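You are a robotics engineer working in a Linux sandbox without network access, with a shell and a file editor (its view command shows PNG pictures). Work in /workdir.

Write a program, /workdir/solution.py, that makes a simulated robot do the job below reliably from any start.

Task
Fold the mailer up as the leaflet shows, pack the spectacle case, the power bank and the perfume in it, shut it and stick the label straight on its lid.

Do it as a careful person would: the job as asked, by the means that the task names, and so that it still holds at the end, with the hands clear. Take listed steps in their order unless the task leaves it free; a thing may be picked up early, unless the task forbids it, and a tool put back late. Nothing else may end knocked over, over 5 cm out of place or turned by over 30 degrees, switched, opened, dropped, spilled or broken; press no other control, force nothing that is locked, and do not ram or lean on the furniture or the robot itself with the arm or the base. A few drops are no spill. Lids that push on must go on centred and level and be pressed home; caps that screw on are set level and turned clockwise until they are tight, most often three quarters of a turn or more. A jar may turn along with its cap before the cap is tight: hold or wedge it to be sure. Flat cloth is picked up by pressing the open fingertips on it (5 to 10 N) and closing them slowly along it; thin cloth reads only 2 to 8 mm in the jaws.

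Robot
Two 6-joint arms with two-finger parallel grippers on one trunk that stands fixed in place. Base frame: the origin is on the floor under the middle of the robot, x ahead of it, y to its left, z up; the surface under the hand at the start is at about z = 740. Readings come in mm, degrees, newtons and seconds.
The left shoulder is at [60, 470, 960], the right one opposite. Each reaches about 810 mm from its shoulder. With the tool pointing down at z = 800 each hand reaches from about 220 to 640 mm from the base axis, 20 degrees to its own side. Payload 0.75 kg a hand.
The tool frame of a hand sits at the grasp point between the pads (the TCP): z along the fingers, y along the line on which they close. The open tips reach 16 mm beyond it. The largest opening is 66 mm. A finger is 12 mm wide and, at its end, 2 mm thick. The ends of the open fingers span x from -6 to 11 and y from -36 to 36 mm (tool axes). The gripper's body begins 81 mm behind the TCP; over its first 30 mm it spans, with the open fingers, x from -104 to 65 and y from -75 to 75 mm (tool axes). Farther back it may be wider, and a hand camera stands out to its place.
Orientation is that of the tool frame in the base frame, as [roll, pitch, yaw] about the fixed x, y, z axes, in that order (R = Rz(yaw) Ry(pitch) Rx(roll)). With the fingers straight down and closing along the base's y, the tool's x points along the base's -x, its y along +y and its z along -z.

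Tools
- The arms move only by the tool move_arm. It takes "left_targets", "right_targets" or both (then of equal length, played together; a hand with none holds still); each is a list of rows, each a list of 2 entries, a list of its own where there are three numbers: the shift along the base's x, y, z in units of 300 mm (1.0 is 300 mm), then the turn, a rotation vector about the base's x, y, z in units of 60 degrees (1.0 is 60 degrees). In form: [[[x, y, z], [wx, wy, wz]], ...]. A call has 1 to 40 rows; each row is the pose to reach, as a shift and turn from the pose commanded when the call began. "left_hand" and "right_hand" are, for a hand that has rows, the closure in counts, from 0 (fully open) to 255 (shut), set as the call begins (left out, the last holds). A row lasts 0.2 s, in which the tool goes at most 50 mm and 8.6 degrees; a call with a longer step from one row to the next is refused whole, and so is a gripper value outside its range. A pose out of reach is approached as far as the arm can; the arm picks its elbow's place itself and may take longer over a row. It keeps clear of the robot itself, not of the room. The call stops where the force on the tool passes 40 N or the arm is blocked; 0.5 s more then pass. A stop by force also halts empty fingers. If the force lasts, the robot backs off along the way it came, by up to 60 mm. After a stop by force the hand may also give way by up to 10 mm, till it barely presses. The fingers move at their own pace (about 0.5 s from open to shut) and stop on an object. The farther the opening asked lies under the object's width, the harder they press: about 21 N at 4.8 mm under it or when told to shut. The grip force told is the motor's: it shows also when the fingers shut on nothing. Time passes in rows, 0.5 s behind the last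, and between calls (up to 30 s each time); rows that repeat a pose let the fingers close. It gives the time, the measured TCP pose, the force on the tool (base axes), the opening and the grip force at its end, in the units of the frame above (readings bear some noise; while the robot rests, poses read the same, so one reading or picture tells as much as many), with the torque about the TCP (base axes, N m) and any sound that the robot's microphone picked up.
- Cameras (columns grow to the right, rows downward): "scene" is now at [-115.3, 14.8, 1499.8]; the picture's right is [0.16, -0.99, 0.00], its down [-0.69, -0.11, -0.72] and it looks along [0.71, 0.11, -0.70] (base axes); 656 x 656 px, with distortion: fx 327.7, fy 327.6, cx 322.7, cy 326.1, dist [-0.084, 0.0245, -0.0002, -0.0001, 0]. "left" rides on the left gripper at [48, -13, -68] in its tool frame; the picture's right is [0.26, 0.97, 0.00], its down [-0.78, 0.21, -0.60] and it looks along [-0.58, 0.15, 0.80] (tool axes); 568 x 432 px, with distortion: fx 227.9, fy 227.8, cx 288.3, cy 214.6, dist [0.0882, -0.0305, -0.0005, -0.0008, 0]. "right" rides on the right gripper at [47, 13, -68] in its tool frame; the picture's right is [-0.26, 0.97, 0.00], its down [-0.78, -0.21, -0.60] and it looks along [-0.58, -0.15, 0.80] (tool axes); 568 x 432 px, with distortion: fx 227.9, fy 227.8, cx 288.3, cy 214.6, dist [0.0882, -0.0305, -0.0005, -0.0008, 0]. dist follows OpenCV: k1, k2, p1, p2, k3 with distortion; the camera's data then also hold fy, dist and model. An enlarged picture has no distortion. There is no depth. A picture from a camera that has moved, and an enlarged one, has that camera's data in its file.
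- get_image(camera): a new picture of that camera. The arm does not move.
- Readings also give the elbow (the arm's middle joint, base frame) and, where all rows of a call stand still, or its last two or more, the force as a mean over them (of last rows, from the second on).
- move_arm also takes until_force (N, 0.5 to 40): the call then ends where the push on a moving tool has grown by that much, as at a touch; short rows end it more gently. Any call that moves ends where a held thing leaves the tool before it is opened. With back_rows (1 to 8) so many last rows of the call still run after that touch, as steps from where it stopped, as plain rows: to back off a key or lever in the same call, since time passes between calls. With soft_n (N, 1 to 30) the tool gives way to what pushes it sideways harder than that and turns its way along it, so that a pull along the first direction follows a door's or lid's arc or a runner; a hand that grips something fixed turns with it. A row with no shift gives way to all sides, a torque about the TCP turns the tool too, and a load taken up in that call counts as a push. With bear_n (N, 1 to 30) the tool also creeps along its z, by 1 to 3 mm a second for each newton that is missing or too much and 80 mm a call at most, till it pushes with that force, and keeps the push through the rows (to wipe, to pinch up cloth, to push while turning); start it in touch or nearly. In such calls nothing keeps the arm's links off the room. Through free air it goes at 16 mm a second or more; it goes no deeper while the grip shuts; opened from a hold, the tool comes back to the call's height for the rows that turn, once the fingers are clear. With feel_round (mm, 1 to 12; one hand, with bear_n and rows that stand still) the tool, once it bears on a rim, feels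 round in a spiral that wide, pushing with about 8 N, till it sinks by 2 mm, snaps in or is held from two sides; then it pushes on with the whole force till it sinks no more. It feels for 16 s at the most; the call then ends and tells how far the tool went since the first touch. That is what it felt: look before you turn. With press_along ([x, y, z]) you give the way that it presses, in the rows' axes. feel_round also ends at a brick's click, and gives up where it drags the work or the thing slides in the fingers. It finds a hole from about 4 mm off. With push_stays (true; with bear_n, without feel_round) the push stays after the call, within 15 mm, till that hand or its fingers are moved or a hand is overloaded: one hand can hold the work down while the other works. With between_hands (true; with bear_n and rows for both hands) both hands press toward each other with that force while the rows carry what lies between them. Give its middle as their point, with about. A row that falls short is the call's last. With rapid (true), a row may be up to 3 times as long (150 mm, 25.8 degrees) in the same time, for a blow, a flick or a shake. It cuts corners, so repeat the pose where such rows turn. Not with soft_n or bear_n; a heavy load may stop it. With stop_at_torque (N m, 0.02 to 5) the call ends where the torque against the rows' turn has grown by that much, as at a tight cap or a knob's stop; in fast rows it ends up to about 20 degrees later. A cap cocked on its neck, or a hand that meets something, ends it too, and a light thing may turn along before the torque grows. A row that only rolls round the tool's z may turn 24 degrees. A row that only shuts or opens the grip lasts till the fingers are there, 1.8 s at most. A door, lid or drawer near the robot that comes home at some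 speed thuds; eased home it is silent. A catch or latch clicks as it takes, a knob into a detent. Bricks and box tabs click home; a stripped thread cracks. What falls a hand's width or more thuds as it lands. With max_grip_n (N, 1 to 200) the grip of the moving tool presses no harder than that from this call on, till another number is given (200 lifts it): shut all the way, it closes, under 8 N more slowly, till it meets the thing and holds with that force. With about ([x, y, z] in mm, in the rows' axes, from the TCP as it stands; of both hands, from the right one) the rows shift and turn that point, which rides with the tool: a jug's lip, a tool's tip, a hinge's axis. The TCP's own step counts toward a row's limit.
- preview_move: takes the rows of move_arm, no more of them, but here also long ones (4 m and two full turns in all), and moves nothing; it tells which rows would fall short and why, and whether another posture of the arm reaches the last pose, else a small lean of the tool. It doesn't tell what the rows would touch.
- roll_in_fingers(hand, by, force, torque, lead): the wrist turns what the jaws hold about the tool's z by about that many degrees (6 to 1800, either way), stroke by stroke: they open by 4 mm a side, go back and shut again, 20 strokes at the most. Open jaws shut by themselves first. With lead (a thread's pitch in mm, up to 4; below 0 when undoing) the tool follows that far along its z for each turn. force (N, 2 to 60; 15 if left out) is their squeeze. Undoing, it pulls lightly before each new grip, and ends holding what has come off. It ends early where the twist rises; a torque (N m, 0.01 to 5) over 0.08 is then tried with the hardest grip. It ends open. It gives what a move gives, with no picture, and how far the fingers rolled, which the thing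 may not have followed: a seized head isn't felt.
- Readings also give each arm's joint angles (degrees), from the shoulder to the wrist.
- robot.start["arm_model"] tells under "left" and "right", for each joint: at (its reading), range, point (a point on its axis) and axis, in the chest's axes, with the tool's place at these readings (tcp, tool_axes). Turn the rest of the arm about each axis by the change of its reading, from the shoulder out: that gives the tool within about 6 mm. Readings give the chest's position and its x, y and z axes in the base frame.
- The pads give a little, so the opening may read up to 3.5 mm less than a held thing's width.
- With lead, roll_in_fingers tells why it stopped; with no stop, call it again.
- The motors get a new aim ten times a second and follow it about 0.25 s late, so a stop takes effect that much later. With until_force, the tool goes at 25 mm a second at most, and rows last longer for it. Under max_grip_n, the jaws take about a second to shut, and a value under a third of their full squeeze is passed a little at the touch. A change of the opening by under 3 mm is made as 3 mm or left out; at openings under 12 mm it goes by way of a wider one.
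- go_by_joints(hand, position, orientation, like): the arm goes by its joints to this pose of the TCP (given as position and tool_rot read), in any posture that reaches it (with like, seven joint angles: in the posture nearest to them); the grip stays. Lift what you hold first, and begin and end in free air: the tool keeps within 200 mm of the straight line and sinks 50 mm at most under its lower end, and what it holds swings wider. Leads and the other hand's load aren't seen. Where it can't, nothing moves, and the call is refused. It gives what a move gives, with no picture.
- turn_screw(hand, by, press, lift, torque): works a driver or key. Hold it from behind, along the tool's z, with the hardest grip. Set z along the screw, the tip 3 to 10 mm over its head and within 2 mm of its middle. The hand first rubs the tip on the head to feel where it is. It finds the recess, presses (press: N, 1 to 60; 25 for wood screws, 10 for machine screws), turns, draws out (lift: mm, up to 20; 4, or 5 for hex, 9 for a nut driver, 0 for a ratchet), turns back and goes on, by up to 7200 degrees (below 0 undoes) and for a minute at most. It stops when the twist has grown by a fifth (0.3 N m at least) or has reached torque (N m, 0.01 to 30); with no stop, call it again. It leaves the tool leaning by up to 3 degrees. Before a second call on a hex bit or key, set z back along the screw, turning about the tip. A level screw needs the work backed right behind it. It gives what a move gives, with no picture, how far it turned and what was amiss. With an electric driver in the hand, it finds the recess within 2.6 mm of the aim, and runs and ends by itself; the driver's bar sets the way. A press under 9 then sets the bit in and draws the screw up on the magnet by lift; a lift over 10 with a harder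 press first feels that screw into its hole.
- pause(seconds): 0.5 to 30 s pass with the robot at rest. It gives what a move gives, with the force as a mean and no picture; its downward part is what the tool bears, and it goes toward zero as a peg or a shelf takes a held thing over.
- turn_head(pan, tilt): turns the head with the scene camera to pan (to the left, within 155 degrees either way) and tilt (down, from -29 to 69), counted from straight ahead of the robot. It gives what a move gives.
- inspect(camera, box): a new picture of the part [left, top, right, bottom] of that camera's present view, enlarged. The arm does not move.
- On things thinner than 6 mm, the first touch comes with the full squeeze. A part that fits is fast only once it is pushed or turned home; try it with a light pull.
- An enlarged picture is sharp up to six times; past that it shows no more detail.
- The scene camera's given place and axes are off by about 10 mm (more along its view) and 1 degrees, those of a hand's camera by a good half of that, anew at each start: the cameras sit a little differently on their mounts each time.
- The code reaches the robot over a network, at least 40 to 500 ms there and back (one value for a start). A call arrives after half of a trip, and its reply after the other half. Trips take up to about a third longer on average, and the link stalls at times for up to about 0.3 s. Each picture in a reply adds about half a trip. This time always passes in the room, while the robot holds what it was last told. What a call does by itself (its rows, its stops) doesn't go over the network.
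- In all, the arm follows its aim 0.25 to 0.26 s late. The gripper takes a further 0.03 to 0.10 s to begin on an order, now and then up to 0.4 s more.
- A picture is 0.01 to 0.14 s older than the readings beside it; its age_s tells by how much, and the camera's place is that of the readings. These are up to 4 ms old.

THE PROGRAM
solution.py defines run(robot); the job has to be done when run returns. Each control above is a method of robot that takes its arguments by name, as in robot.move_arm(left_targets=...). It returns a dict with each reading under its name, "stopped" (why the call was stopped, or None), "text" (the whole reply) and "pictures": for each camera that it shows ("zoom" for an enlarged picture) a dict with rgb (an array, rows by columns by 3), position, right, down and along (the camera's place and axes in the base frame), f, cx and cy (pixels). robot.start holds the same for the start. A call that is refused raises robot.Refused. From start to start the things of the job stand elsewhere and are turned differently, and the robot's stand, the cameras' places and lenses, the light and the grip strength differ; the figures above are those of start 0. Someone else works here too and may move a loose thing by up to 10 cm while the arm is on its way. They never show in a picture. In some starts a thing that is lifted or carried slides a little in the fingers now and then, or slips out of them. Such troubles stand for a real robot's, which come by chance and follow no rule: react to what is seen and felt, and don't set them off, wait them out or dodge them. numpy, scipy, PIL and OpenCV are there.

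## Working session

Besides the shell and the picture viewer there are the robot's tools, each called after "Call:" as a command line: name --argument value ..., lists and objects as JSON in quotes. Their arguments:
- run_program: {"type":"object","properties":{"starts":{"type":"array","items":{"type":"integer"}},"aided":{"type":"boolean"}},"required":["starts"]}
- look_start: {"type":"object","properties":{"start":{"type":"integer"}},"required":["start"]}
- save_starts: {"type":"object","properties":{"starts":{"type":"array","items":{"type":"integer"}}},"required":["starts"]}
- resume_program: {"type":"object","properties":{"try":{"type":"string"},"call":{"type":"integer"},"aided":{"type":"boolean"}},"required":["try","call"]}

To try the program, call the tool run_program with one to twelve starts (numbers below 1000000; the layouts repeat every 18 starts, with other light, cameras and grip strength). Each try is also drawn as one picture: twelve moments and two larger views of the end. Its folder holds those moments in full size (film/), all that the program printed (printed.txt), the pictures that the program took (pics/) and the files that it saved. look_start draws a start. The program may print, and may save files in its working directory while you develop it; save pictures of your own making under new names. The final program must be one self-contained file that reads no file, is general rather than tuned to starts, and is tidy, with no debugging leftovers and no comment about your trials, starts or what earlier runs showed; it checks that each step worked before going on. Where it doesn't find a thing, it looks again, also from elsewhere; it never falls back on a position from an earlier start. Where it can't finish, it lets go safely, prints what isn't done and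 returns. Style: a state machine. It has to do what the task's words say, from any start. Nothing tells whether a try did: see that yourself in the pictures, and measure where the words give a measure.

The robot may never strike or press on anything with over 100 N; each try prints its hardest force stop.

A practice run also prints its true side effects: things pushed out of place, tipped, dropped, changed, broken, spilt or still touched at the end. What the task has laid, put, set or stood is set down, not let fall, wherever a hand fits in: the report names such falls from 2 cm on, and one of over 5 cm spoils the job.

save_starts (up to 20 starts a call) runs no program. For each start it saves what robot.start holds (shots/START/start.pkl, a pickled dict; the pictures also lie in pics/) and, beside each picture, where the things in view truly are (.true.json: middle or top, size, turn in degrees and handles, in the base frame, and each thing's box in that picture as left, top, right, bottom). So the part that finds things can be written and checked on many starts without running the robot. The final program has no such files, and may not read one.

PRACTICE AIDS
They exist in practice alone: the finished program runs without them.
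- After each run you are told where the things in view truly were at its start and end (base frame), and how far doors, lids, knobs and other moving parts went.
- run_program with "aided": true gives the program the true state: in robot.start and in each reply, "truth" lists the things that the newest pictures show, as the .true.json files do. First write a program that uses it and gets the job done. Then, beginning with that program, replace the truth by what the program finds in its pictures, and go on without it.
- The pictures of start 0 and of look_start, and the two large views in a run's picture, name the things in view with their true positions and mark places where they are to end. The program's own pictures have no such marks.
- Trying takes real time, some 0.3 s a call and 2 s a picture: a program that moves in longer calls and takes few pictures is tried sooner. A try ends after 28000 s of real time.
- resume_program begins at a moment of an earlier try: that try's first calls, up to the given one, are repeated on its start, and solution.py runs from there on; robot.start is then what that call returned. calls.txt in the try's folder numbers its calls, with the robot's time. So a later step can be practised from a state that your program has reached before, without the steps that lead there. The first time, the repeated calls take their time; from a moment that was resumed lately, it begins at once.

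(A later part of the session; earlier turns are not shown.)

```bash
cd /workdir/dev; cat shut.py e30.py dbg.py dev_st.py b.sh s.sh o.sh f.sh d3.py dry.py; cat job0.py
```

```text
# ---------------------------------------------------------------- shutting

RIM = 64.4      # the height of the lid's crease


def lid(y=0.0):
    return Crease((60, y, RIM), UP, 173, up=(-1, 0, 0))


def tuck(lid_angle, y=0.0):
    return Crease(lid(y).point(lid_angle, 116.5), lid().turn(lid_angle) @ UP, 164, up=lid().turn(lid_angle) @ lid().up)


def wing(lid_angle):
    return Crease(lid(86.5).point(lid_angle, 56), (0, 1, 0), 105, up=lid().turn(lid_angle) @ lid().up)


class Shutter(Packer):
    """Folds the lid's flaps and shuts it."""

    def fold_wing(self, hand, holder, rest):
        """Leads a wing round with the front finger and squeezes it against the lid."""
        give, heading = curve({0: rest, 15: rest + 7, 60: rest + 7, 120: rest}), curve({20: 18, 110: 0})

        def stop(t):
            return wing(give(t)).point(t, 38, 2), Rz(heading(t)) @ axes(vec(0, -1, -0.42), vec(1, 0, 0))

        upright = Ry(-21) @ axes(-UP, vec(0, -1, 0))
        holder.travel(((-50, 190, 135), upright), ((-35, 60, 135), upright), grip=SHUT)
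        holder.hold(-12, 20, upright, z=CARD + 52, force=8)
        self.mark('held', holder)
        start, R = wing(rest).point(-42, 50), stop(0)[1]
        hand.travel((start + vec(10, 70, 30), R), (start, R), offset=INNER, grip=OPEN)
        hand.settle(INNER)
        self.mark('behind', hand, INNER)
        for angles in (arc(-25, 20, 14), arc(30, 50, 14), arc(60, 90, 14), arc(100, 135, 14)):
            hand.go(*map(stop, angles), offset=INNER, step=12, push=[wing(rest).force(t, 36) * (t > -10) for t in angles])
            self.mark('led', hand, INNER)
        pinch, R = wing(rest).point(180, 33, 1.4), stop(180)[1]
        hand.go((pinch, R), grip=SHUT, rest=3, step=8)
        self.mark('squeezed', hand)
        hand.go((pinch, R), grip=OPEN, rest=1)
        hand.go((pinch + vec(0, 110, 15), R), step=20)
        holder.let_go(130)
        holder.go(((-50, 190, 135), upright))
        self.mark('wing', hand, **{hand.name[0] + 'lw': 90})

    @staticmethod
    def straddle(lid_angle, angle, slack=0.0):
        """The stop and the opening at which one finger lies on the lid and the other on the tuck."""
        on_tuck, on_lid = tuck(lid_angle, 55).point(angle, 32, CARD / 2), lid(55).point(lid_angle, 86, CARD / 2 + slack)
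        across = unit(on_tuck - on_lid)
        inward = np.cross(across, vec(0, 1, 0))
        return ((on_tuck + on_lid) / 2 - 4 * inward, axes(0.55 * inward - vec(0, 1, 0), across)), np.linalg.norm(on_tuck - on_lid)

    def fold_tuck(self, rest, peak):
        """The right hand pinches the tuck and turns it forward; the left takes it over and squeezes it toward the lid."""
        left, right = self.hands

        def pinch(t, out=0.0):
            crease = tuck(rest + t / 40, 66)
            R = crease.turn(1.05 * t) @ axes(vec(0, -1, 0), crease.up)
            return crease.point(t, 27) - R[:, 2] * out, R

        right.travel(pinch(0, 90), pinch(0), grip=50)
        right.settle()
        self.rig.grip("right", SHUT)
        self.mark('pinched', right)
        right.go(*map(pinch, arc(0, 82)), step=14, rest=1, push=[-UP * min(4.5, t / 8) for t in arc(0, 82)])
        self.mark('rolled', right)
        (point, R), gap = self.straddle(rest + 2, 82, 3)
        left.travel((point - R[:, 2] * 80, R), (point - R[:, 2] * 12, R), grip=OPEN)
        left.settle()
        self.mark('astride', left)
        left.go((point, R), grip=gap, step=5, push=-2 * UP)
        self.mark('taken', left)
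        right.go(pinch(84), grip=12)
        left.go((point, R), push=-5 * UP)
        right.go(pinch(84, 70))
        self.mark('alone', left)
        for angle, slack, force in ((100, 2, 5), (115, 0, 4), (peak, 0, 3)):
            stop, gap = self.straddle(rest + 2, angle, slack)
            left.go(stop, grip=gap, step=8, rest=1, push=-force * UP)
            self.mark('folding', left)

    def lower_lid(self, hand):
        for angles, angle in (((10, 20), 124), ((30, 40, 50), 122), ((58,), 120), ((63,), 117), ((68,), 113)):
            hand.go(*[self.straddle(a, angle)[0] for a in angles], grip=self.straddle(0, angle)[1], step=9, push=-3 * UP)
            self.mark('lowering', hand)
        R = axes(vec(0, -1, -0.8), vec(-1, 0, 0))
        for angle, force in ((73, 2), (80, 3), (86, 4), (90, 5), (91, 12)):
            hand.go((lid(50).point(angle, 92, CARD / 2 + 3), R), offset=INNER, grip=OPEN, step=5, push=-force * UP, rest=1)
            self.mark('down', hand, INNER)
        hand.let_go(130)
        self.mark('shut', hand)
def dry(*a,**k):
    if 'state' in globals(): state(*a,**k)
@guarded
def run(robot):
    j=JOB[0]=Shutter(robot); rig=j.rig; L,R=j.hands; restore(j); j.stage=getattr(j,'stage2',0); SKIP.clear()
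    def ck(n): j.stage+=1; j.stage2=j.stage; checkpoint(n)
    if j.stage==0: j.fold_wing(L,R,4); dry('left',wing=90); j.clear(R); j.fold_wing(R,L,now('lid',4)); dry('right',wing=90); j.clear(); truth_box(j); ck('l')
    if j.stage==1: j.fold_tuck(now('lid',4),132); dry(tuck=130); ck('m')
    if j.stage==2: R.hold(-5,95,leaning(-90,35,180),z=RIM+2,force=9); j.lower_lid(L); R.let_go(130); dry(lid=90,tuck=90); j.clear(); snap('shut',0,0,60,150); say(angles()); ck('n')


# ---- development only
import pickle, base64, zlib, time
np.set_printoptions(precision=1,suppress=True,linewidth=200)
_out=open('out.txt','w'); LOG=[]; TRUTH={}; CALLS=[0]; NOW=[0]; JOB=[None]; RESUME=None
def say(*a): print(*[round(float(x),1) if isinstance(x,(float,np.floating)) else x for x in a],file=_out,flush=True)
def note(r):
    NOW[0]=r.get('t',NOW[0])
    for x in (r.get('truth') or []): TRUTH[x['name']]=dict(x,t=NOW[0])
class Spy:
    def __init__(s,robot): s._r=robot; s.start=robot.start; s.Refused=robot.Refused
    def __getattr__(s,name):
        f=getattr(s._r,name)
        def g(**k):
            CALLS[0]+=1
            r=f(**k); note(r)
            if r.get('stopped') and 'as much as was asked' not in r['stopped']: say('   STOP',CALLS[0],r['stopped'][:160])
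            if name=='move_arm':
                for line in r['text'].split('\n'):
                    if any(w in line for w in ('sound','click','short','thud','left the tool','itself')): say('   TEXT',CALLS[0],line[:200])
            return r
        return g
_look=Rig.look
def _logged(rig,camera,at=None,half=None,name=None):
    v=_look(rig,camera,at,half); j=JOB[0]
    LOG.append(dict(name=name or getattr(j,'state',''),cam=camera,call=CALLS[0],pic=dict(rgb=v.rgb,f=v.focal[0],fy=v.focal[1],cx=v.centre[0],cy=v.centre[1],dist=v.dist,position=v.pose[0],right=v.pose[1][:,0],down=v.pose[1][:,1],along=v.pose[1][:,2]),
       told=v.told,mount=getattr(v,'mount',None),truth=dict(TRUTH),now=NOW[0],q={h:a.q for h,a in rig.arms.items()},pose={h:a.pose() for h,a in rig.arms.items()},gap={h:a.gap for h,a in rig.arms.items()},errors={h:a.errors.copy() for h,a in rig.arms.items()},
       box=None if j is None or j.box is None else (*j.box.origin[:2],j.box.angle)))
    return v
Rig.look=_logged
def snap(name,X=0,Y=0,Z=40,half=190):
    j=JOB[0]; return j.rig.look('scene',j.box.at(X,Y,Z),half,name=str(name))
def save(): pickle.dump(LOG,open('log.pkl','wb'))
def angles(only=None):
    ab=lambda n:''.join(w[0] for w in n.split()[1:])+('' if n!='mailer lid' else 'id')
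    return ' '.join(f"{ab(n)}={t['now']:.0f}{'' if t['t']==NOW[0] else '?'}" for n,t in sorted(TRUTH.items()) if 'now' in t and (ab(n) in only.split() if only else abs(t['now'])>0.6))
def true_mailer():
    m=TRUTH['mailer']; return vec(m['centre'][0],m['centre'][1],m['yaw']+90)
def plain(x):
    if isinstance(x,View): return ('View',dict(x.__dict__,rgb=np.zeros(x.rgb.shape,np.uint8),light=None,brown=None,smooth=None))
    if type(x).__module__==Place.__module__ and hasattr(x,'__dict__'): return (type(x).__name__,{k:plain(v) for k,v in x.__dict__.items() if k not in('robot','reply')})
    if isinstance(x,dict): return {k:plain(v) for k,v in x.items()}
    if isinstance(x,list): return [plain(v) for v in x]
    return x
def unplain(x):
    if isinstance(x,tuple) and len(x)==2 and isinstance(x[0],str) and isinstance(x[1],dict):
        o=object.__new__(globals()[x[0]]); o.__dict__.update({k:unplain(v) for k,v in x[1].items()}); return o
    if isinstance(x,dict): return {k:unplain(v) for k,v in x.items()}
    if isinstance(x,list): return [unplain(v) for v in x]
    return x
def checkpoint(name):
    j=JOB[0]; j.rig.take(j.robot.pause(seconds=0.5))
    d=plain({k:v for k,v in j.__dict__.items() if k not in('robot','arms','left','right','hands')})
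    open(f'ck_{name}.txt','w').write(f"{CALLS[0]} "+base64.b64encode(zlib.compress(pickle.dumps((d,TRUTH)))).decode()); say('## checkpoint',name,CALLS[0],NOW[0])
def restore(j):
    if not RESUME: return False
    n,b=RESUME.split(); CALLS[0]=int(n); d,T=pickle.loads(zlib.decompress(base64.b64decode(b))); TRUTH.update(T); d=unplain(d)
    rig=d.pop('rig')
    for h in HANDS: j.arms[h].__dict__.update(rig.arms[h].__dict__)
    j.rig.__dict__.update({k:v for k,v in rig.__dict__.items() if k!='arms'}); j.__dict__.update(d)
    return True
def guarded(f):
    def run(robot):
        note(robot.start); t=time.time()
        try: f(Spy(robot))
        except Trouble as e: say('TROUBLE',e)
        except Exception:
            import traceback; say(traceback.format_exc()); print('EXC',traceback.format_exc()[-300:])
        save(); say('real',round(time.time()-t),'robot',NOW[0],'calls',CALLS[0])
    return run
def st(tag,h,off=TIP,names=None,at=(20,0,50,230)):
    j=JOB[0]; snap(tag,*at); say(tag,h.name[0],h.where(off),'F',h.mirror*(j.box.R.T@h.arm.force),'g',h.arm.gap,angles(names),true_mailer(),'t',TRUTH['mailer']['tilt'])
def cam(tag,h,off=TIP,box=(150,60,450,290),names=None):
    j=JOB[0]; r=j.robot.inspect(camera=h.name,box=list(box)); LOG.append(dict(name=str(tag),pic=r['pictures']['zoom']))
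def true_place():
    T=TRUTH; m=T['mailer']; c=np.array(m['centre'][:2]); a=m['yaw']+90; d=[]
    for n,(X,Y) in {'mailer left outer wall':(0,98),'mailer right outer wall':(0,-98),'mailer front wall':(-59,0),'mailer back wall':(59,0)}.items():
        if n in T and T[n]['t']==m['t']: p=np.array(T[n]['pivot'][:2])-c; d.append(wrap(np.degrees(np.arctan2(p[1],p[0])-np.arctan2(Y,X))-a))
    return vec(*c,a+np.clip(np.mean(d),-.5,.5) if d else a)
def truth_box(j):
    snap('truth',20,0,40,260); t=true_place()
    if not hasattr(j,'bias'): j.bias=vec(*j.box.origin[:2],j.box.angle)-t
    j.box=Place(*(t+j.bias)); say('box',t+j.bias,angles())
def now(name,default=0): return TRUTH['mailer '+name]['now']
SKIP=set()
def _mark(j,tag,h,off=TIP,**k):
    if tag not in SKIP or k: st(tag,h,off)
    for n,t in TRUTH.items():
        ab=''.join(w[0] for w in n.split()[1:])+('' if n!='mailer lid' else 'id')
        if ab in k and t['t']==NOW[0] and abs(t['now']-k[ab])>28: raise Trouble(f'{n} is {t["now"]}')
Folder.mark=_mark
#!/bin/bash
# b.sh exp.py [RUN name startN]
e=$1; shift
CK="$*" /workdir/dev/mk.sh core.py see.py model.py hand.py job0.py fold.py $(cat /workdir/dev/more.txt 2>/dev/null) dbg.py dev_st.py $e
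#!/bin/bash
cd /workdir/dev; ./o.sh; python3 v.py $(ls ../runs | tail -1 | cut -c1-3) "$@"
#!/bin/bash
# show out.txt of newest run(s)
n=$(ls /workdir/runs | tail -1 | cut -c1-3); for d in /workdir/runs/${1:-$n}_*; do echo "# $d"; cat $d/out.txt; done
#!/bin/bash
sed 's/[a-z]*=-\?[0-9]*? //g; s/\(liw\|low\|lwt\|riw\|row\|rwt\|lfe\|rfe\|lbe\|rbe\)=[0-9]* //g'
import sys
exec(''.join(open(f).read() for f in ['core.py','see.py','model.py','hand.py','job0.py','fold.py']+open('more.txt').read().split()+['dry.py']))
NAMES=dict(bw='back',fw='front',fe='front_ear',be='back_ear',ow='outer',wt='top',iw='inner',lid='lid',lw='wing',tf='tuck')
def mark(s,tag,h,off=None,**k):
    if VERBOSE: print('--',tag)
    for n,v in k.items():
        if n in NAMES: state(**{NAMES[n]:v})
        else: state(dict(l='left',r='right')[n[0]],**{NAMES[n[1:]]:v})
RESUME=None; JOB=[None]; SKIP=set(); guarded=lambda f:f; restore=truth_box=checkpoint=angles=snap=st=cam=true_mailer=lambda *a,**k:None
now=lambda n,default=0:default
X0=eval(sys.argv[2])
import re
src=re.sub(r'(\w+)\(robot\); rig',r'dry_job(\1,*X0); rig',open(sys.argv[1]).read())
exec(sys.argv[3] if len(sys.argv)>3 and '(' in sys.argv[3] else ''); VERBOSE=sys.argv[-1]=='v'
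exec(src); Folder.mark=mark; run(None); print('rows',DRY[0].robot.rows,'calls',DRY[0].robot.calls)
# dry-run checker: exec after the solution's code
import sys
np.set_printoptions(precision=0,suppress=True,linewidth=200)
def say(*a): print(*a)
def hand_boxes(g):
    B=[]
    for s in (1,-1):
        for z0 in (16,10,2,-8,-20,-34,-50):
            z1={16:10,10:2,2:-8,-8:-20,-20:-34,-34:-50,-50:-70}[z0]; d=min(66,16-(z0+z1)/2)
            y=sorted([s*(g/2+d*0.12),s*(g/2+2+d*0.39)]); B.append(('finger' if z0<10 else 'tip',(-5-d*0.39,y[0],z1),(5+d*0.39,y[1],z0)))
    return B+[('rail',(-35,-78,-105),(35,78,-70)),('block',(-104,-25,-135),(-35,25,-85)),('cam',(35,-25,-85),(65,25,-60)),('wrist',(-38,-38,-215),(38,38,-105))]
def cloud(pose,g,skip=('tip',)):
    P=[]
    for n,lo,hi in hand_boxes(g):
        if n in skip: continue
        k=2 if n=='finger' else 4
        P.append(np.stack(np.meshgrid(*[np.linspace(a,b,k) for a,b in zip(lo,hi)]),-1).reshape(-1,3))
    return pose[0]+np.vstack(P)@pose[1].T
def dist(P,pose,g,skip=()):
    L=(P-pose[0])@pose[1]; best=(1e9,'')
    for n,lo,hi in hand_boxes(g):
        if n in skip: continue
        d=np.maximum(np.array(lo)-L,L-np.array(hi)); d=np.linalg.norm(np.maximum(d,0),axis=1)+np.minimum(d.max(1),0)
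        if d.min()<best[0]: best=(d.min(),n)
    return best
def panel_points(name):
    poly=np.array(PANELS[name][3],np.float32); lo,hi=poly.min(0),poly.max(0)
    G=np.stack(np.meshgrid(*[np.linspace(a,b,int((b-a)/6)+2) for a,b in zip(lo,hi)]),-1).reshape(-1,2)
    G=np.array([p for p in G if cv2.pointPolygonTest(poly,(float(p[0]),float(p[1])),True)>=-0.1]+list(poly))
    return np.c_[G,np.full(len(G),1.4)]
PP={n:panel_points(n) for n in PANELS}
STATE={'left':{},'right':{}}; DRY=[None]; FRAMES=[]
def state(side=None,**k):
    for h in ([side] if side else HANDS): STATE[h].update({n.replace('_',' '):v for n,v in k.items()})
class DryRobot:
    start=None
    def move_arm(s,**k): s.rows+=len(k.get('left_targets') or k.get('right_targets')); s.calls+=1; return dict(stopped=None,text='')
    def pause(s,**k): return dict(stopped=None,text='')
    rows=0; calls=0
def dry_take(rig,reply):
    return reply
Rig.take=dry_take
_move=Rig.move; _rows=Rig.rows_for
def dry_rows(rig,paths,*a):
    rows=_rows(rig,paths,*a); rig.last_rows=rows; return rows
Rig.rows_for=dry_rows
def dry_move(rig,paths,**k):
    _move(rig,paths,**k); j=DRY[0]; rows=rig.last_rows
    for h in HANDS: rig.arms[h].q=rig.arms[h].aim_q; rig.arms[h].gap=rig.arms[h].opening; rig.arms[h].force=np.zeros(3)
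    f=sys._getframe(1)
    while f.f_code.co_name in('go','shift','grip','both','travel','rise','settle'): f=f.f_back
    for h in paths:
        g=rig.arms[h].opening; Q=np.array([r[h].q for r in rows]); o=OTHER[h]; out={}
        def rec(n,v,w=''):
            if v<out.get(n,(1e9,))[0]: out[n]=(v,w)
        for r in rows[::2]+rows[-1:]:
            P=cloud(r[h].aim,g); Bd=cloud(r[h].aim,g,('tip','finger'))
            rec('table',Bd[:,2].min()-740); rec('platform',np.maximum(P[:,0]-185,P[:,2]-836).min())
            rec('other',dist(P,r[o].aim if o in r else rig.arms[o].aim,rig.arms[o].opening)[0])
            rec('far',640-P[:,0].max())
            rec('feeder',np.maximum(P[:,1]+215,P[:,2]-820).min())
            rec('items',np.maximum(250-P[:,1],P[:,2]-768).min())
            for side in HANDS:
                for n in PANELS:
                    if n in('base','top'): continue
                    W=j.box.at(folded(n,STATE[side],PP[n])*MIRROR[side])
                    if W[:,2].max()<746 or np.linalg.norm(W-r[h].aim[0],axis=1).min()>200: continue
                    d,w=dist(W,r[h].aim,g,('tip',)); rec(side[0]+'.'+n,d+(6 if w=='finger' else 0),w)
        warn=' '.join(f"{n}{'/'+w if w else ''}={v-(6 if w=='finger' else 0):.0f}" for n,(v,w) in out.items() if v<(20 if n=='other' else FINGER_OK if w=='finger' else 5))
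        room=min((Q-JOINT_RANGE[:,0]).min(),(JOINT_RANGE[:,1]-Q).min())
        if room<12: warn+=f' ROOM={room:.0f}'
        if np.abs(Q[:,4]).min()<13: warn+=f' Q5={np.abs(Q[:,4]).min():.0f}'
        if Q[-1,4]<0: warn+=' FLIPPED'
        if Q[:,2].min()<28: warn+=f' STRETCH={Q[:,2].min():.0f}'
        key=(h,tuple(re.sub(r'=.*','',w) for w in warn.split())); same=LAST.get(h)==key; LAST[h]=key
        if (warn and not same) or (VERBOSE and h==list(paths)[0]): print(f"{f.f_code.co_name}:{f.f_lineno} {h[0]} n={len(rows)}",j.box.local(rig.arms[h].point()),Q[-1],warn)
Rig.move=dry_move
VERBOSE=False; LAST={}; FINGER_OK=0
def dry_job(cls,x,y,a=0):
    j=DRY[0]=cls(DryRobot()); j.box=Place(x,y,a)
    for h,arm in j.arms.items():
        arm.aim=(vec(270,440*SIDE[h],1040),DOWN); arm.q=arm.aim_q=arm.readings_for(*arm.aim); arm.commanded=arm.aim; arm.sag*=0
    return j


# ---------------------------------------------------------------- the job

# Where each hand looks at the blank from: fingertip x, y, z by the blank's axes; heading, lean and roll of the left hand.
STATIONS = ((70, 90, 170, -60, 10, -90), (40, 120, 130, -90, 40, -90), (-40, 40, 110, -40, 45, -50),
            (130, 60, 120, -130, 40, -130), (20, 20, 100, -90, 25, -150), (-30, 180, 110, -60, 20, -40),
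            (150, 10, 110, -70, 35, -80), (0, 200, 100, -100, 45, -110), (-60, 0, 120, -20, 30, -110),
            (60, 100, 80, -80, 5, -30))


class Setup:
    """Finds the blank and learns from it where the hands and the cameras truly are."""

    def __init__(self, robot):
        self.robot, self.rig = robot, Rig(robot)
        self.arms = self.rig.arms
        self.box = None

    def park(self, *hands):
        self.rig.move({hand: self.rig.by_joints(hand, (vec(270, 440 * SIDE[hand], 1040), DOWN)) for hand in hands},
                      )

    def survey(self):
        for hand in HANDS:
            self.rig.jump(hand, self.arms[hand].pose())
        self.park(*HANDS)
        for pan, tilt in ((5, 56), (25, 50), (-20, 50)):
            self.rig.take(self.robot.turn_head(pan=pan, tilt=tilt))
            self.box, score = find_blank(self.rig.look("scene"))
            if score > 0.5:
                return
        raise Trouble("the flat mailer is not in sight")

    def calibrate(self):
        rig, rough, sightings = self.rig, self.box, []
        for hand in HANDS:
            s, arm, own = SIDE[hand], self.arms[hand], []
            for x, y, z, heading, lean, roll in STATIONS:
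                pose = pose_at(self.box.at(x, s * y, z), leaning(s * heading, lean, s * roll))
                if arm.room(*pose) < 8:
                    continue
                rig.go(hand, *rig.by_joints(hand, pose))
                arm.learn_sag()
                view = rig.look(hand)
                if own:
                    sighting = Sighting(view, self.box, (30, 20, 12, 6, 3, 2) if len(own) < 3 else (12, 6, 3, 2))
                else:
                    sighting = Sighting(view, find_blank(view)[0] or self.box, (45, 30, 20, 12, 6, 3, 2))
                if sighting.count < 40:
                    continue
                own.append(sighting)
                self.box, misses = adjust_arms(self.arms, sightings + own, self.box, rough)
                arm.aim = arm.pose(arm.aim_q)
            if len(own) < 5:
                raise Trouble(f"the {hand} hand's camera does not see the mailer well")
            sightings += own
            self.park(hand)
        say('cal', misses, self.box.origin, self.box.angle, true_mailer())
        for arm in self.arms.values():
            arm.aim = arm.pose(arm.aim_q)
        view = rig.look("scene", self.box.at(90, 0, 0), 290)
        seen = find_blank(view)[0] or self.box
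        pose = self.box.camera_seeing(seen, view.pose)
        view.pose = pose
        by = fit_outline(view, self.box.edges(FLAT_EDGES), lambda v: moved(pose, v), vec(30, 30, 30, 2, 2, 2), (20, 10, 5, 2))[0]
        pose = moved(pose, by)
        rig.scene_error = np.r_[pose[0] - view.told[0], rotvec(pose[1] @ view.told[1].T)]
        rig.scene.pose = moved(rig.scene.told, rig.scene_error)
```

```bash
cd /workdir/dev; cat see.py goods.py pack.py e25.py e28.py e29.py v.py mk.sh
```

```text
# ---------------------------------------------------------------- pictures

class View:
    """A picture with the place of its camera as told and as believed."""

    def __init__(self, picture):
        self.rgb = picture["rgb"]
        self.focal = vec(picture["f"], picture.get("fy", picture["f"]))
        self.centre = vec(picture["cx"], picture["cy"])
        self.dist = np.array(picture.get("dist", np.zeros(5)), float)
        self.told = np.array(picture["position"], float), np.column_stack([picture[k] for k in ("right", "down", "along")])
        self.pose, self.hand = self.told, None
        smooth = cv2.GaussianBlur(self.rgb.astype(np.float32), (0, 0), 0.8)
        self.smooth, self.light = smooth, smooth.mean(-1)
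        self.brown = (smooth[..., 0] - smooth[..., 2]) / (smooth[..., 0] + smooth[..., 2] + 40)

    def project(self, points, pose=None):
        """The pixels of points; those far off the camera's axis come out far off the picture."""
        p, R = pose or self.pose
        local = (np.asarray(points, float) - p) @ R
        depth = np.maximum(local[..., 2], 0.05 * np.linalg.norm(local, axis=-1))
        x, y = local[..., 0] / depth, local[..., 1] / depth
        r2, d = np.minimum(x * x + y * y, 3.2), self.dist
        k = 1 + d[0] * r2 + d[1] * r2 * r2
        bent = np.stack([x * k + 2 * d[2] * x * y + d[3] * (r2 + 2 * x * x),
                         y * k + d[2] * (r2 + 2 * y * y) + 2 * d[3] * x * y], -1)
        return self.centre + self.focal * bent

    def on_level(self, pixels, z):
        """Where the rays of pixels meet a height."""
        K = np.array([[self.focal[0], 0, self.centre[0]], [0, self.focal[1], self.centre[1]], [0, 0, 1]])
        flat = cv2.undistortPoints(np.asarray(pixels, float).reshape(-1, 1, 2), K, self.dist)[:, 0]
        rays = np.column_stack([flat, np.ones(len(flat))]) @ self.pose[1].T
        return self.pose[0] + rays * ((z - self.pose[0][2]) / rays[:, 2:])

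    def sample(self, image, points):
        """The values of an image at the pixels of points, NaN outside it."""
        u = self.project(points)
        if image.ndim == 3:
            return np.stack([read(image[..., k], u) for k in range(3)], -1)
        return read(image, u)


def read(image, pixels):
    return map_coordinates(image, [pixels[..., 1], pixels[..., 0]], output=np.float32, order=1, cval=np.nan)


def moved(pose, by):
    """A pose shifted and turned along the base's axes."""
    return pose[0] + by[:3], rot(by[3:]) @ pose[1]


def level_grid(low, high, z, step):
    """Points on a level: rows go along x, columns along y."""
    x, y = np.meshgrid(np.arange(low[0], high[0], step), np.arange(low[1], high[1], step), indexing="ij")
    return np.stack([x, y, np.full(x.shape, float(z))], -1)


def edge_frames(view, points, along, outward, pose=None):
    """The pixels of points on edges, and the way across each edge in the picture."""
    u = view.project(points, pose)
    t = view.project(points + 0.5 * along, pose) - u
    n = np.column_stack([-t[:, 1], t[:, 0]]) / (np.linalg.norm(t, axis=1, keepdims=True) + 1e-9)
    return u, n * np.sign(((view.project(points + 0.5 * outward, pose) - u) * n).sum(1, keepdims=True) + 1e-12)


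def steps_across(image, u, n, reach, usable=None):
    """Seeks, across each edge, the steepest drop of an image. Gives its pixels and its height."""
    steps = np.arange(-reach - 6, reach + 6.01, 0.5)
    line = u[:, None] + n[:, None] * steps[None, :, None]
    values = read(image, line)
    drop = np.nan_to_num(values[:, 10:-14] - values[:, 14:-10])
    if usable is not None:
        usable = read(usable.astype(np.float32), line) > 0.5
        drop *= usable[:, 24:] & usable[:, :-24]
    steps, rows = steps[12:-12], np.arange(len(u))
    k = np.argmax(drop * (1 - 0.3 * np.abs(steps) / reach), 1)
    before, best, after = (drop[rows, np.clip(k + i, 0, len(steps) - 1)] for i in (-1, 0, 1))
    fine = steps[k] + 0.25 * np.clip((before - after) / (before + after - 2 * best - 1e-9), -1, 1)
    return u + n * fine[:, None], best


def card_steps(view, u, n, reach):
    """Seeks the steps from brown card to a pale ground. Gives their pixels and which were found."""
    found, height = steps_across(view.brown, u, n, reach, view.light > 48)
    return found, height > 0.035


def fit_outline(view, edges, camera_for, spread, reaches, seek=card_steps):
    """Finds the values at which edges lie on those of a picture; camera_for turns values into a camera pose.

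    Gives the values, their information matrix and the number of edge points that agree."""
    points = edges[0]
    values = np.zeros(len(spread))
    for reach in reaches:
        u, n = edge_frames(view, *edges, camera_for(values))
        found, ok = seek(view, u, n, reach)

        def misses(v):
            return np.r_[((view.project(points[ok], camera_for(v)) - found[ok]) * n[ok]).sum(1), 0.5 * v / spread]

        fit = least_squares(misses, values, loss="soft_l1" if reach > 10 else "cauchy", f_scale=max(0.5, reach / 6),
                            max_nfev=12)
        values = fit.x
    information = fit.jac.T @ fit.jac / 0.25
    return values, information, int((np.abs(fit.fun[:-len(spread)]) < 0.4 * reaches[-1]).sum())


def fit_place(view, place, edges, reaches, seek=card_steps, spread=vec(20, 20, 8)):
    """Shifts and turns a place till edges that go with it lie on those of a picture. Gives it and the share that agrees."""
    by, _, count = fit_outline(view, place.edges(edges), lambda v: place.camera_seeing(place.changed(v), view.pose),
                               spread, reaches, seek)
    return place.changed(by), count / max(1, len(edges[0]))


# ---------------------------------------------------------------- the flat blank

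CARD = 2.8
BLANK = [[(-121.5, 12), (-121.5, 94), (-119.6, 96), (-118, 124), (-104, 148), (-66.5, 148), (-62.3, 144)],
         [(-60.3, 150), (-60.3, 160)], [(-56, 162), (-53, 226), (-44, 226)], [(-18, 226), (18, 226)],
         [(44, 226), (53, 226), (56, 162)], [(62.3, 144), (66.5, 148), (104, 148), (118, 124), (119.6, 98)],
         [(128, 99), (130.5, 104), (137, 112.7), (147, 122.4), (161, 132), (174.5, 140), (211.5, 140), (231, 87.5)],
         [(240, 82), (274, 82), (281, 80.5), (288, 76), (293, 69), (295, 61), (295, 0)]]
SLOTS = [line for x in (-43.5, 18.5) for line in ([(x, 88.3), (x + 25, 88.3)], [(x + 25, 93), (x, 93)])]


def edges_of(lines, z, step=6.0):
    """Points along lines and their mirror images, with the way along and the way out (to the left of a line)."""
    points, along, outward = [], [], []
    for line in lines:
        for a, b in zip(np.array(line, float), np.array(line[1:], float)):
            count, d = max(1, int(np.linalg.norm(b - a) / step)), unit(b - a)
            for t in (np.arange(count) + 0.5) / count:
                for s in (1, -1):
                    points.append([*((a + t * (b - a)) * [1, s]), z])
                    along.append([d[0], s * d[1], 0])
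                    outward.append([-d[1], s * d[0], 0])
    return np.array(points), np.array(along), np.array(outward)


class Place:
    """Where a thing stands on the table: its origin and its turn."""

    def __init__(self, x, y, angle, z=TABLE):
        self.origin, self.angle, self.R = vec(x, y, z), angle, Rz(angle)

    def at(self, *local):
        return self.origin + self.way(*local)

    def way(self, *local):
        return np.asarray(local if len(local) == 3 else local[0], float) @ self.R.T

    def local(self, points):
        return (points - self.origin) @ self.R

    def edges(self, edges):
        return self.at(edges[0]), self.way(edges[1]), self.way(edges[2])

    def changed(self, by):
        return Place(self.origin[0] + by[0], self.origin[1] + by[1], self.angle + by[2], self.origin[2])

    def camera_seeing(self, other, pose):
        """The camera pose from which this place looks as the other does from the given pose."""
        return self.at(other.local(pose[0])), self.R @ other.R.T @ pose[1]


def find_blank(view):
    """The rough place of the flat blank in a wide picture and how well its shape agrees (up to 1)."""
    step, half = 6.0, 52
    grid = level_grid((-150, -700), (1050, 800), TABLE, step)
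    brown, light = view.sample(view.brown, grid), view.sample(view.light, grid)
    seen = np.nan_to_num(light) > 80
    pale = np.percentile(brown[seen], 25)
    card = np.where(seen, np.where((brown > pale + 0.09) & (brown < pale + 0.3), 1, -1), 0).astype(np.float32)
    side = np.array([point for line in BLANK for point in line])
    shape = np.vstack([side, side[::-1] * [1, -1]])
    best = 0.0, None
    for angle in range(-180, 180, 3):
        mask = np.zeros((2 * half + 1,) * 2, np.uint8)
        cv2.fillPoly(mask, [np.round((shape @ Rz(angle)[:2, :2].T)[:, ::-1] / step + half).astype(np.int32)], 1)
        pattern = 2.0 * mask - cv2.dilate(mask, np.ones((9, 9), np.uint8))
        score = cv2.matchTemplate(card, pattern.astype(np.float32), cv2.TM_CCORR) / np.abs(pattern).sum()
        row, column = np.unravel_index(np.argmax(score), score.shape)
        if score[row, column] > best[0]:
            best = score[row, column], Place(*grid[row + half, column + half, :2], angle)
    return best[1], best[0]


# ---------------------------------------------------------------- calibration

FLAT_EDGES = edges_of(BLANK + SLOTS, CARD)
ARM_SPREAD = vec(3, 3, 3, 3, 3, 3, 6, 6, 6, 0.6, 0.6, 6, 6, 6, 0.6, 0.6, 0.6)
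POSE_SPREAD = vec(15, 15, 15, 4, 4, 4)
POSE_FLOOR = vec(0.6, 0.6, 0.6, 0.15, 0.15, 0.15)


def hand_camera(arm, q, mount, errors=None):
    """The true pose of a hand's camera, from the joint readings and its told place on the tool."""
    e = arm.errors if errors is None else errors
    p, R = arm.pose(q, e)
    return p + R @ (mount[0] + e[11:14]), R @ rot(e[14:17]) @ mount[1]


class Sighting:
    """The pose of a hand's camera as measured against the flat blank."""

    def __init__(self, view, blank, reaches):
        by, information, self.count = fit_outline(view, blank.edges(FLAT_EDGES), lambda v: moved(view.pose, v),
                                                  POSE_SPREAD, reaches)
        self.view, self.blank, self.pose = view, blank, moved(view.pose, by)
        self.weights = np.linalg.cholesky(np.linalg.inv(np.linalg.inv(information) + np.diag(POSE_FLOOR ** 2))).T

    def miss(self, arm, errors, blank):
        p, R = self.blank.camera_seeing(blank, hand_camera(arm, self.view.q, self.view.mount, errors))
        return self.weights @ np.r_[p - self.pose[0], np.degrees(cv2.Rodrigues(R @ self.pose[1].T)[0][:, 0])]


def adjust_arms(arms, sightings, blank, rough):
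    """Sets the arms' errors so that all sightings agree. Gives the blank's place and each sighting's miss."""
    def parts(v):
        return {"left": v[:17], "right": v[17:34]}, rough.changed(v[34:])

    def misses(v):
        errors, place = parts(v)
        return np.concatenate([s.miss(arms[s.view.hand], errors[s.view.hand], place) for s in sightings]
                              + [v / np.r_[ARM_SPREAD, ARM_SPREAD, 15, 15, 2]])

    start = np.r_[arms["left"].errors, arms["right"].errors, (blank.origin - rough.origin)[:2], blank.angle - rough.angle]
    fit = least_squares(misses, start, loss="soft_l1", f_scale=2.0, max_nfev=10)
    errors, place = parts(fit.x)
    for hand in HANDS:
        arms[hand].errors = errors[hand]
    return place, np.sqrt((fit.fun[:-37].reshape(-1, 6) ** 2).mean(1))


# ---------------------------------------------------------------- finding the goods

PLATFORM = vec(182, 836)        # how far ahead and how high the platform under the arms reaches
CORNERS = np.array(list(product((-0.5, 0.5), (-0.5, 0.5), (0, 1))))


def filled(view, *outlines):
    """The mask of the pixels that convex bodies cover."""
    mask = np.zeros(view.light.shape, np.uint8)
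    for points in outlines:
        cv2.fillConvexPoly(mask, cv2.convexHull(np.round(view.project(points)).astype(np.int32)), 1)
    return mask > 0


def open_view(view):
    """The mask of the pixels that neither the platform nor the camera's own fingers can hide."""
    rows, columns = np.indices(view.light.shape)[:, ::4, ::4]
    pixels = np.stack([columns, rows], -1)
    rays = view.on_level(pixels, view.pose[0][2] - 1) - view.pose[0]
    free = view.pose[0][0] + rays[:, 0] * max(0.0, view.pose[0][2] - PLATFORM[1]) > PLATFORM[0] + 12
    if view.hand:
        local = rays @ view.pose[1] @ view.mount[1].T
        x, y = (view.mount[0] + local * ((TIP[2] - view.mount[0][2]) / np.maximum(local[:, 2:], 1e-3)))[:, :2].T
        free &= (x > 12) | (np.abs(y) < view.gap / 2 - 4)
    return cv2.resize(free.reshape(rows.shape).astype(np.uint8), view.light.shape[::-1], interpolation=cv2.INTER_NEAREST) > 0


def balanced(view):
    """The picture's colours as shares of the table's."""
    pale = view.smooth[::4, ::4].reshape(-1, 3)
    light = pale.min(1)
    low, high = np.percentile(light, (65, 90))
    return view.smooth / np.median(pale[(light >= low) & (light <= high)], 0)


def coloured(view, colour):
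    """The mask of the pixels that are red, green or black."""
    r, g, b = np.moveaxis(balanced(view), -1, 0)
    tests = {"red": (r > 1.45 * g + 0.02) & (b > 0.72 * g), "green": (g > 1.35 * r + 0.02) & (g > 1.08 * b),
             "black": (np.maximum(r, g) < 0.42) & (r < 1.12 * b + 0.02) & (g < 1.3 * r + 0.02)}
    mask = cv2.morphologyEx(tests[colour].astype(np.uint8), cv2.MORPH_OPEN, np.ones((2, 2), np.uint8))
    return cv2.morphologyEx(mask, cv2.MORPH_CLOSE, np.ones((7, 7), np.uint8)) > 0


def find_block(view, colour, sizes, likely):
    """The block of this colour and of one of these sizes that stands where likely holds: how well it agrees (up to 1),
    its rough place and its size."""
    free = open_view(view)
    count, blobs, stats, _ = cv2.connectedComponentsWithStats((coloured(view, colour) & free).astype(np.uint8))
    best = 0.0, None, None
    for index in sorted(range(1, count), key=lambda k: -stats[k, cv2.CC_STAT_AREA])[:8]:
        blob = np.zeros(blobs.shape, np.uint8)
        cv2.fillConvexPoly(blob, cv2.convexHull(cv2.findNonZero((blobs == index).astype(np.uint8))), 1)
        middle, blob = np.argwhere(blob).mean(0)[::-1], blob > 0
        for size in sizes:
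            x, y, _ = view.on_level(middle, TABLE + size[2] / 2)[0]
            for angle in range(0, 180, 6) if likely(x, y) else ():
                place = Place(x, y, angle)
                shape = filled(view, place.at(CORNERS * size)) & free
                score = (shape & blob).sum() / (shape | blob).sum() * (1 if size is sizes[0] else 0.93)
                if score > best[0]:
                    best = score, place, size
    return best


def block_edges(view, place, size, rounded=1.5):
    """The edges of a block that bound it in a picture."""
    eye, half = place.local(view.pose[0]) - UP * size[2] / 2, size / 2
    edges = []
    for along, (a, b) in product(range(3), product((-1, 1), repeat=2)):
        way, first, second = np.eye(3)[along], a * np.eye(3)[along - 1], b * np.eye(3)[along - 2]
        if (eye @ first > half @ np.abs(first)) != (eye @ second > half @ np.abs(second)):
            edges += [((first + second) * (half - rounded) + way * t + UP * half[2], way, first + second)
                      for t in np.arange(9 - half[along], half[along] - 8, 3)]
    return tuple(np.array(part) for part in zip(*edges))


def fit_block(view, place, size, reaches):
    """The exact place of a dark or strongly coloured block on the pale table, and the share of its outline that agrees."""
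    depth, free = -np.sqrt(np.minimum(balanced(view).min(-1), 1.0)).astype(np.float32), open_view(view)

    def seek(_, u, n, reach):
        found, height = steps_across(depth, u, n, reach, free)
        return found, height > 0.05

    edges = block_edges(view, place, size)
    seen = read(free.astype(np.float32), view.project(place.at(edges[0]))) > 0.5
    return fit_place(view, place, tuple(part[seen] for part in edges), reaches, seek) if seen.sum() > 10 else (place, 0.0)


# ---------------------------------------------------------------- packing

# Each of the goods: its colour and size; the middle of its underside in the mailer and its axes there; and the ways to
# hold it (which way round the hand is, and its pitch along the thing), which all keep the hand off the lid.
Good = namedtuple("Good", "name colour size slot axes holds")
GOODS = (Good("power bank", "black", vec(85, 50, 20), vec(3, 28, CARD), np.eye(3), ((-1, 21), (-1, 15))),
         Good("perfume", "green", vec(75, 34, 26), vec(2, -36, CARD), np.eye(3), ((-1, 21), (-1, 15))),
         Good("spectacle case", "red", vec(135, 48, 26), vec(-8, 4, CARD + 26), Ry(-8) @ Rx(-3) @ Rz(-90), ((1, 8), (-1, 8))))

HAND_CORNERS = np.array([(x, y * side, z) for side in (1, -1)
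                         for xs, y, zs in (((-18, 18), 48, (-17,)), ((-31, 31), 61, (-50,)), ((-35, 35), 78, (-70, -105)),
                                           ((-104,), 25, (-85, -135)), ((65,), 25, (-60, -85)), ((-38, 38), 38, (-150, -215)))
                         for x in xs for z in zs], float)


def off_platform(pose):
    """By how much a hand at this pose clears the robot's platform."""
    return (pose[0] + HAND_CORNERS @ pose[1].T - [PLATFORM[0], 0, PLATFORM[1]])[:, ::2].max(1).min()


class Packer(Folder):
    """Puts the goods into the mailer with the left hand."""

    def seek_good(self, good):
        """The place of one of the goods on the table, and its size as it lies there."""
        length, width, height = good.size
        sizes = [good.size, vec(length, height, width)]
        view = self.rig.look("scene", vec(390, 410, TABLE), 300)
        score, place, size = find_block(view, good.colour, sizes, lambda x, y: 150 < x < 700 and 130 < y < 720)
        say('   seek', good.name, round(score, 2), place and place.origin, place and place.angle)
        if score < 0.5:
            raise Trouble(f"the {good.name} is not in sight")
        return fit_block(view, place, size, (8, 5, 3))[0], size

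    def plan_grasp(self, good, place, size):
        """The poses at which the hand takes a thing and sets it down."""
        arm, best = self.arms["left"], (0.0, None)
        for half_turn, (side, pitch), lean in product((0, 180), good.holds, (0, 9, -9, 18, -18, 27, -27)):
            held, depth = Ry(-pitch) @ axes(-UP, vec(0, side, 0)), UP * (size[2] - 14)
            take = pose_at(place.origin + depth, Rz(place.angle + half_turn) @ Rx(lean) @ held)
            put = pose_at(self.box.at(good.slot + good.axes @ depth), self.box.R @ good.axes @ held)
            room = min(arm.room(p + UP * up, R) for p, R in (take, put) for up in (0, 90))
            score = 100 + min(room, 20) + pitch - 2 * abs(lean) - np.linalg.norm(rotvec(take[1] @ arm.aim[1].T)) / 30
            if room > 4 and off_platform(take) > 3 and score > best[0]:
                best = score, (take, put)
        if best[1] is None:
            raise Trouble(f"no grasp reaches the {good.name}")
        return best[1]

    def take_good(self, good):
        """Closes in on a thing by the hand's camera and lifts it. Gives the pose at which to set it down."""
        rig, arm = self.rig, self.arms["left"]
        place, size = self.seek_good(good)
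        for distance, reaches in ((130, (24, 14, 8, 4, 3)), (40, (16, 8, 5, 4))):
            p, R = self.plan_grasp(good, place, size)[0]
            rig.go("left", *rig.by_joints("left", (p + UP * distance, R)), grip=OPEN)
            before = place
            place, share = fit_block(rig.look("left"), place, size, reaches)
            say('   fit', distance, round(share, 2), place.origin - before.origin, place.angle - before.angle)
            if share < 0.4:
                raise Trouble(f"the {good.name} is not where it was")
        (p, R), put = self.plan_grasp(good, place, size)
        rig.go("left", (p + UP * 24, R))
        rig.settle("left")
        for height in (10, 5, 0):
            rig.go("left", (p + UP * height, R), step=5)
            say('   down', rig.miss("left"), arm.force)
            if rig.miss("left")[2] < -2.5 and arm.force[2] > 12:
                raise Trouble(f"a finger came down on the {good.name}")
        rig.grip("left", SHUT, rest=6, max_grip_n=9)
        self.mark('gripped', self.left)
        rig.go("left", (p + UP * 90, R), step=15, carrying=True)
        if abs(arm.gap - size[1]) > 5:
            raise Trouble(f"the {good.name} is not in the hand")
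        return put

    def put_good(self, good, put):
        rig, (p, R) = self.rig, put
        rim = p + UP * (70 - good.slot[2]) + self.box.way(-0.5 * good.slot[2], 0, 0)
        beside = rim + self.box.way(-45, 150, 18)
        way = [(vec(*q[:2], max(q[2], beside[2])), S) for q, S in rig.by_joints("left", (beside, R))]
        rig.go("left", *way, (rim + self.box.way(-20, 15, 15), R), (rim + UP * 6, R), step=25, carrying=True)
        rig.settle("left")
        self.mark('over', self.left)
        rig.go("left", (p + UP * 8, R), step=12, carrying=True)
        rig.settle("left")
        rig.go("left", (p - UP * 2, R), step=4, push=-2 * UP)
        self.mark('set', self.left)
        rig.go("left", put, grip=self.arms["left"].gap + 9, rest=2, max_grip_n=200)
        rig.go("left", (rim, R), (rim + self.box.way(-25, 10, 20), R), (beside, R), step=25)
SKIP={'led','down','over','curled','pinched'}
def dry(*a,**k):
    if 'state' in globals(): state(*a,**k)
@guarded
def run(robot):
    j=JOB[0]=Folder(robot); rig=j.rig; L,R=j.hands
    if not restore(j):
        j.stage=0
        if 'state' not in globals(): j.survey(); j.calibrate()
    def ck(n): j.stage+=1; checkpoint(n)
    if j.stage==0: truth_box(j); j.drag(Place(315,0,20)); truth_box(j); j.lift_lid(); dry(lid=14); j.raise_back_wall(); dry(back=47); j.clear(); truth_box(j); ck('a')
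    if j.stage==1: j.drag(Place(414,10,-2)); truth_box(j); j.raise_front_wall(); dry(front=82); j.clear(); truth_box(j); ck('b')
    if j.stage==2:
        j.take_front_wall(L)
        j.fold_front_ear(R); j.fold_back_ear(R,now('back wall',47))
        j.take_front_wall(R); j.leave_front_wall(L)
        j.fold_front_ear(L); j.fold_back_ear(L,now('back wall',47)); ck('c')
    if j.stage==3:
        j.carry(R,j.wall_grip(),Place(390,-5,-16)); truth_box(j)
        hinge=Crease((59,45,0),(-1,0,0),0); p,Rw=j.wall_grip()
        j.raise_side(L,lambda:R.go((hinge.carry(16,p),hinge.turn(16)@Rw),step=12),lambda:(R.go((p,Rw),step=10),R.go((p,Rw),push=-14*UP)),8)
        dry('left',outer=47,top=51)
        j.leave_front_wall(R); truth_box(j); ck('d')
    if j.stage==4: w=now('back wall',45); j.take_back_ear(R,w); j.draw_back_wall(R,w,68); dry(back=70,lid=5); ck('e')
    if j.stage==5:
        j.roll_side(L,lambda:(j.draw_back_wall(R,68,86),dry(back=88))); ck('f')
        L.go(j.roll_grip(),grip=40,rest=3); j.mark('opened',L)
def dry(*a,**k):
    if 'state' in globals(): state(*a,**k)
@guarded
def run(robot):
    j=JOB[0]=Folder(robot); rig=j.rig; L,R=j.hands
    if restore(j): j.stage=max(j.stage,6); rig.clicks=0
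    else:
        j.stage=6; L.travel(j.roll_grip(),grip=SHUT); R.travel(j.ear_grip(86),offset=PAD,grip=SHUT); print('=====')
    def ck(n): j.stage+=1; checkpoint(n)
    if j.stage==6:
        truth_box(j); j.latch(L); L.go(j.roll_grip(),push=-8*UP); j.leave_back_ear(R); j.mark('left',L)
        j.carry(L,j.roll_grip(),Place(390,125,16),10); truth_box(j); ck('g')
    if j.stage==7:
        hinge=Crease((0,99.4,0),(0,-1,0),0); p,Rw=j.roll_grip()
        j.raise_side(R,lambda:L.go((hinge.carry(7,vec(*p)),j.roll_grip(14)[1]),step=12),lambda:(L.go((p,Rw),step=10,turn=4),L.go((p,Rw),push=-14*UP)),19)
        dry('right',outer=47,top=31,inner=15); truth_box(j); ck('h')
    if j.stage==8:
        j.carry(L,j.roll_grip(),Place(390,75,16)); truth_box(j)
        j.roll_side(R,lambda:dry('right',outer=90,top=90,inner=90)); j.latch(R); ck('i')
@guarded
def run(robot):
    j=JOB[0]=Packer(robot); rig=j.rig; L,R=j.hands
    W=[0]
    if not restore(j):
        j.seek_good=lambda g:(Place(*ITEMS[g.name]),g.size); rig.look=lambda *a:None; globals()['fit_block']=lambda v,p,*a:(p,1); j.arms['left'].__class__.gap=property(lambda s:W[0],lambda s,v:None)

    for g in GOODS:
        W[0]=g.size[1]; j.put_good(g,j.take_good(g)); j.park('left')
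        if 'state' not in globals(): snap('put',0,0,60,150); t=TRUTH[g.name]; say(g.name,Place(*true_mailer()).local(vec(*t['centre'])),t['yaw'],t['tilt'],true_mailer(),angles('lid tf'))
    checkpoint('k')
import sys,pickle,glob,numpy as np,cv2
from PIL import Image
sys.path.insert(0,'/workdir/dev')
def load(run):
    d=glob.glob(f'/workdir/runs/{int(run):03d}_*')[0]
    return pickle.load(open(d+'/log.pkl','rb'))
def sheet(ims,cols,w,out,names=None):
    T=[]
    for i,im in enumerate(ims):
        im=cv2.resize(np.ascontiguousarray(im),(w,int(im.shape[0]*w/im.shape[1])),interpolation=cv2.INTER_AREA)
        if names: cv2.putText(im,str(names[i]),(3,14),cv2.FONT_HERSHEY_SIMPLEX,0.5,(255,255,0),1,cv2.LINE_AA)
        T.append(im)
    rows=[]
    for i in range(0,len(T),cols):
        r=T[i:i+cols]; h=max(t.shape[0] for t in r)
        r=[np.pad(t,((0,h-t.shape[0]),(0,0),(0,0))) for t in r]+[np.zeros((h,w,3),np.uint8)]*(cols-len(r))
        rows.append(np.hstack(r))
    Image.fromarray(np.vstack(rows)).save(out)
if __name__=='__main__':
    L=load(sys.argv[1]); cols=int(sys.argv[2]); w=int(sys.argv[3])
    idx=eval(sys.argv[4]) if len(sys.argv)>4 else range(len(L))
    sheet([L[i]['pic']['rgb'] for i in idx],cols,w,'/workdir/pics/v.png',[f"{i} {L[i]['name']}" for i in idx])
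    print(len(L))
#!/bin/bash
# mk.sh files... ; CK="RUN name" embeds a checkpoint
cd /workdir/dev; cat "$@" > ../solution.py
if [ -n "$CK" ]; then set -- $CK; f=$(ls -d /workdir/runs/$1_${3:-*}/ck_$2.txt | head -1); echo "RESUME='$(cat $f)'" >> ../solution.py; echo "resume $(basename $(dirname $f)) call $(cut -d' ' -f1 $f)"; fi
python3 -m py_compile ../solution.py
```

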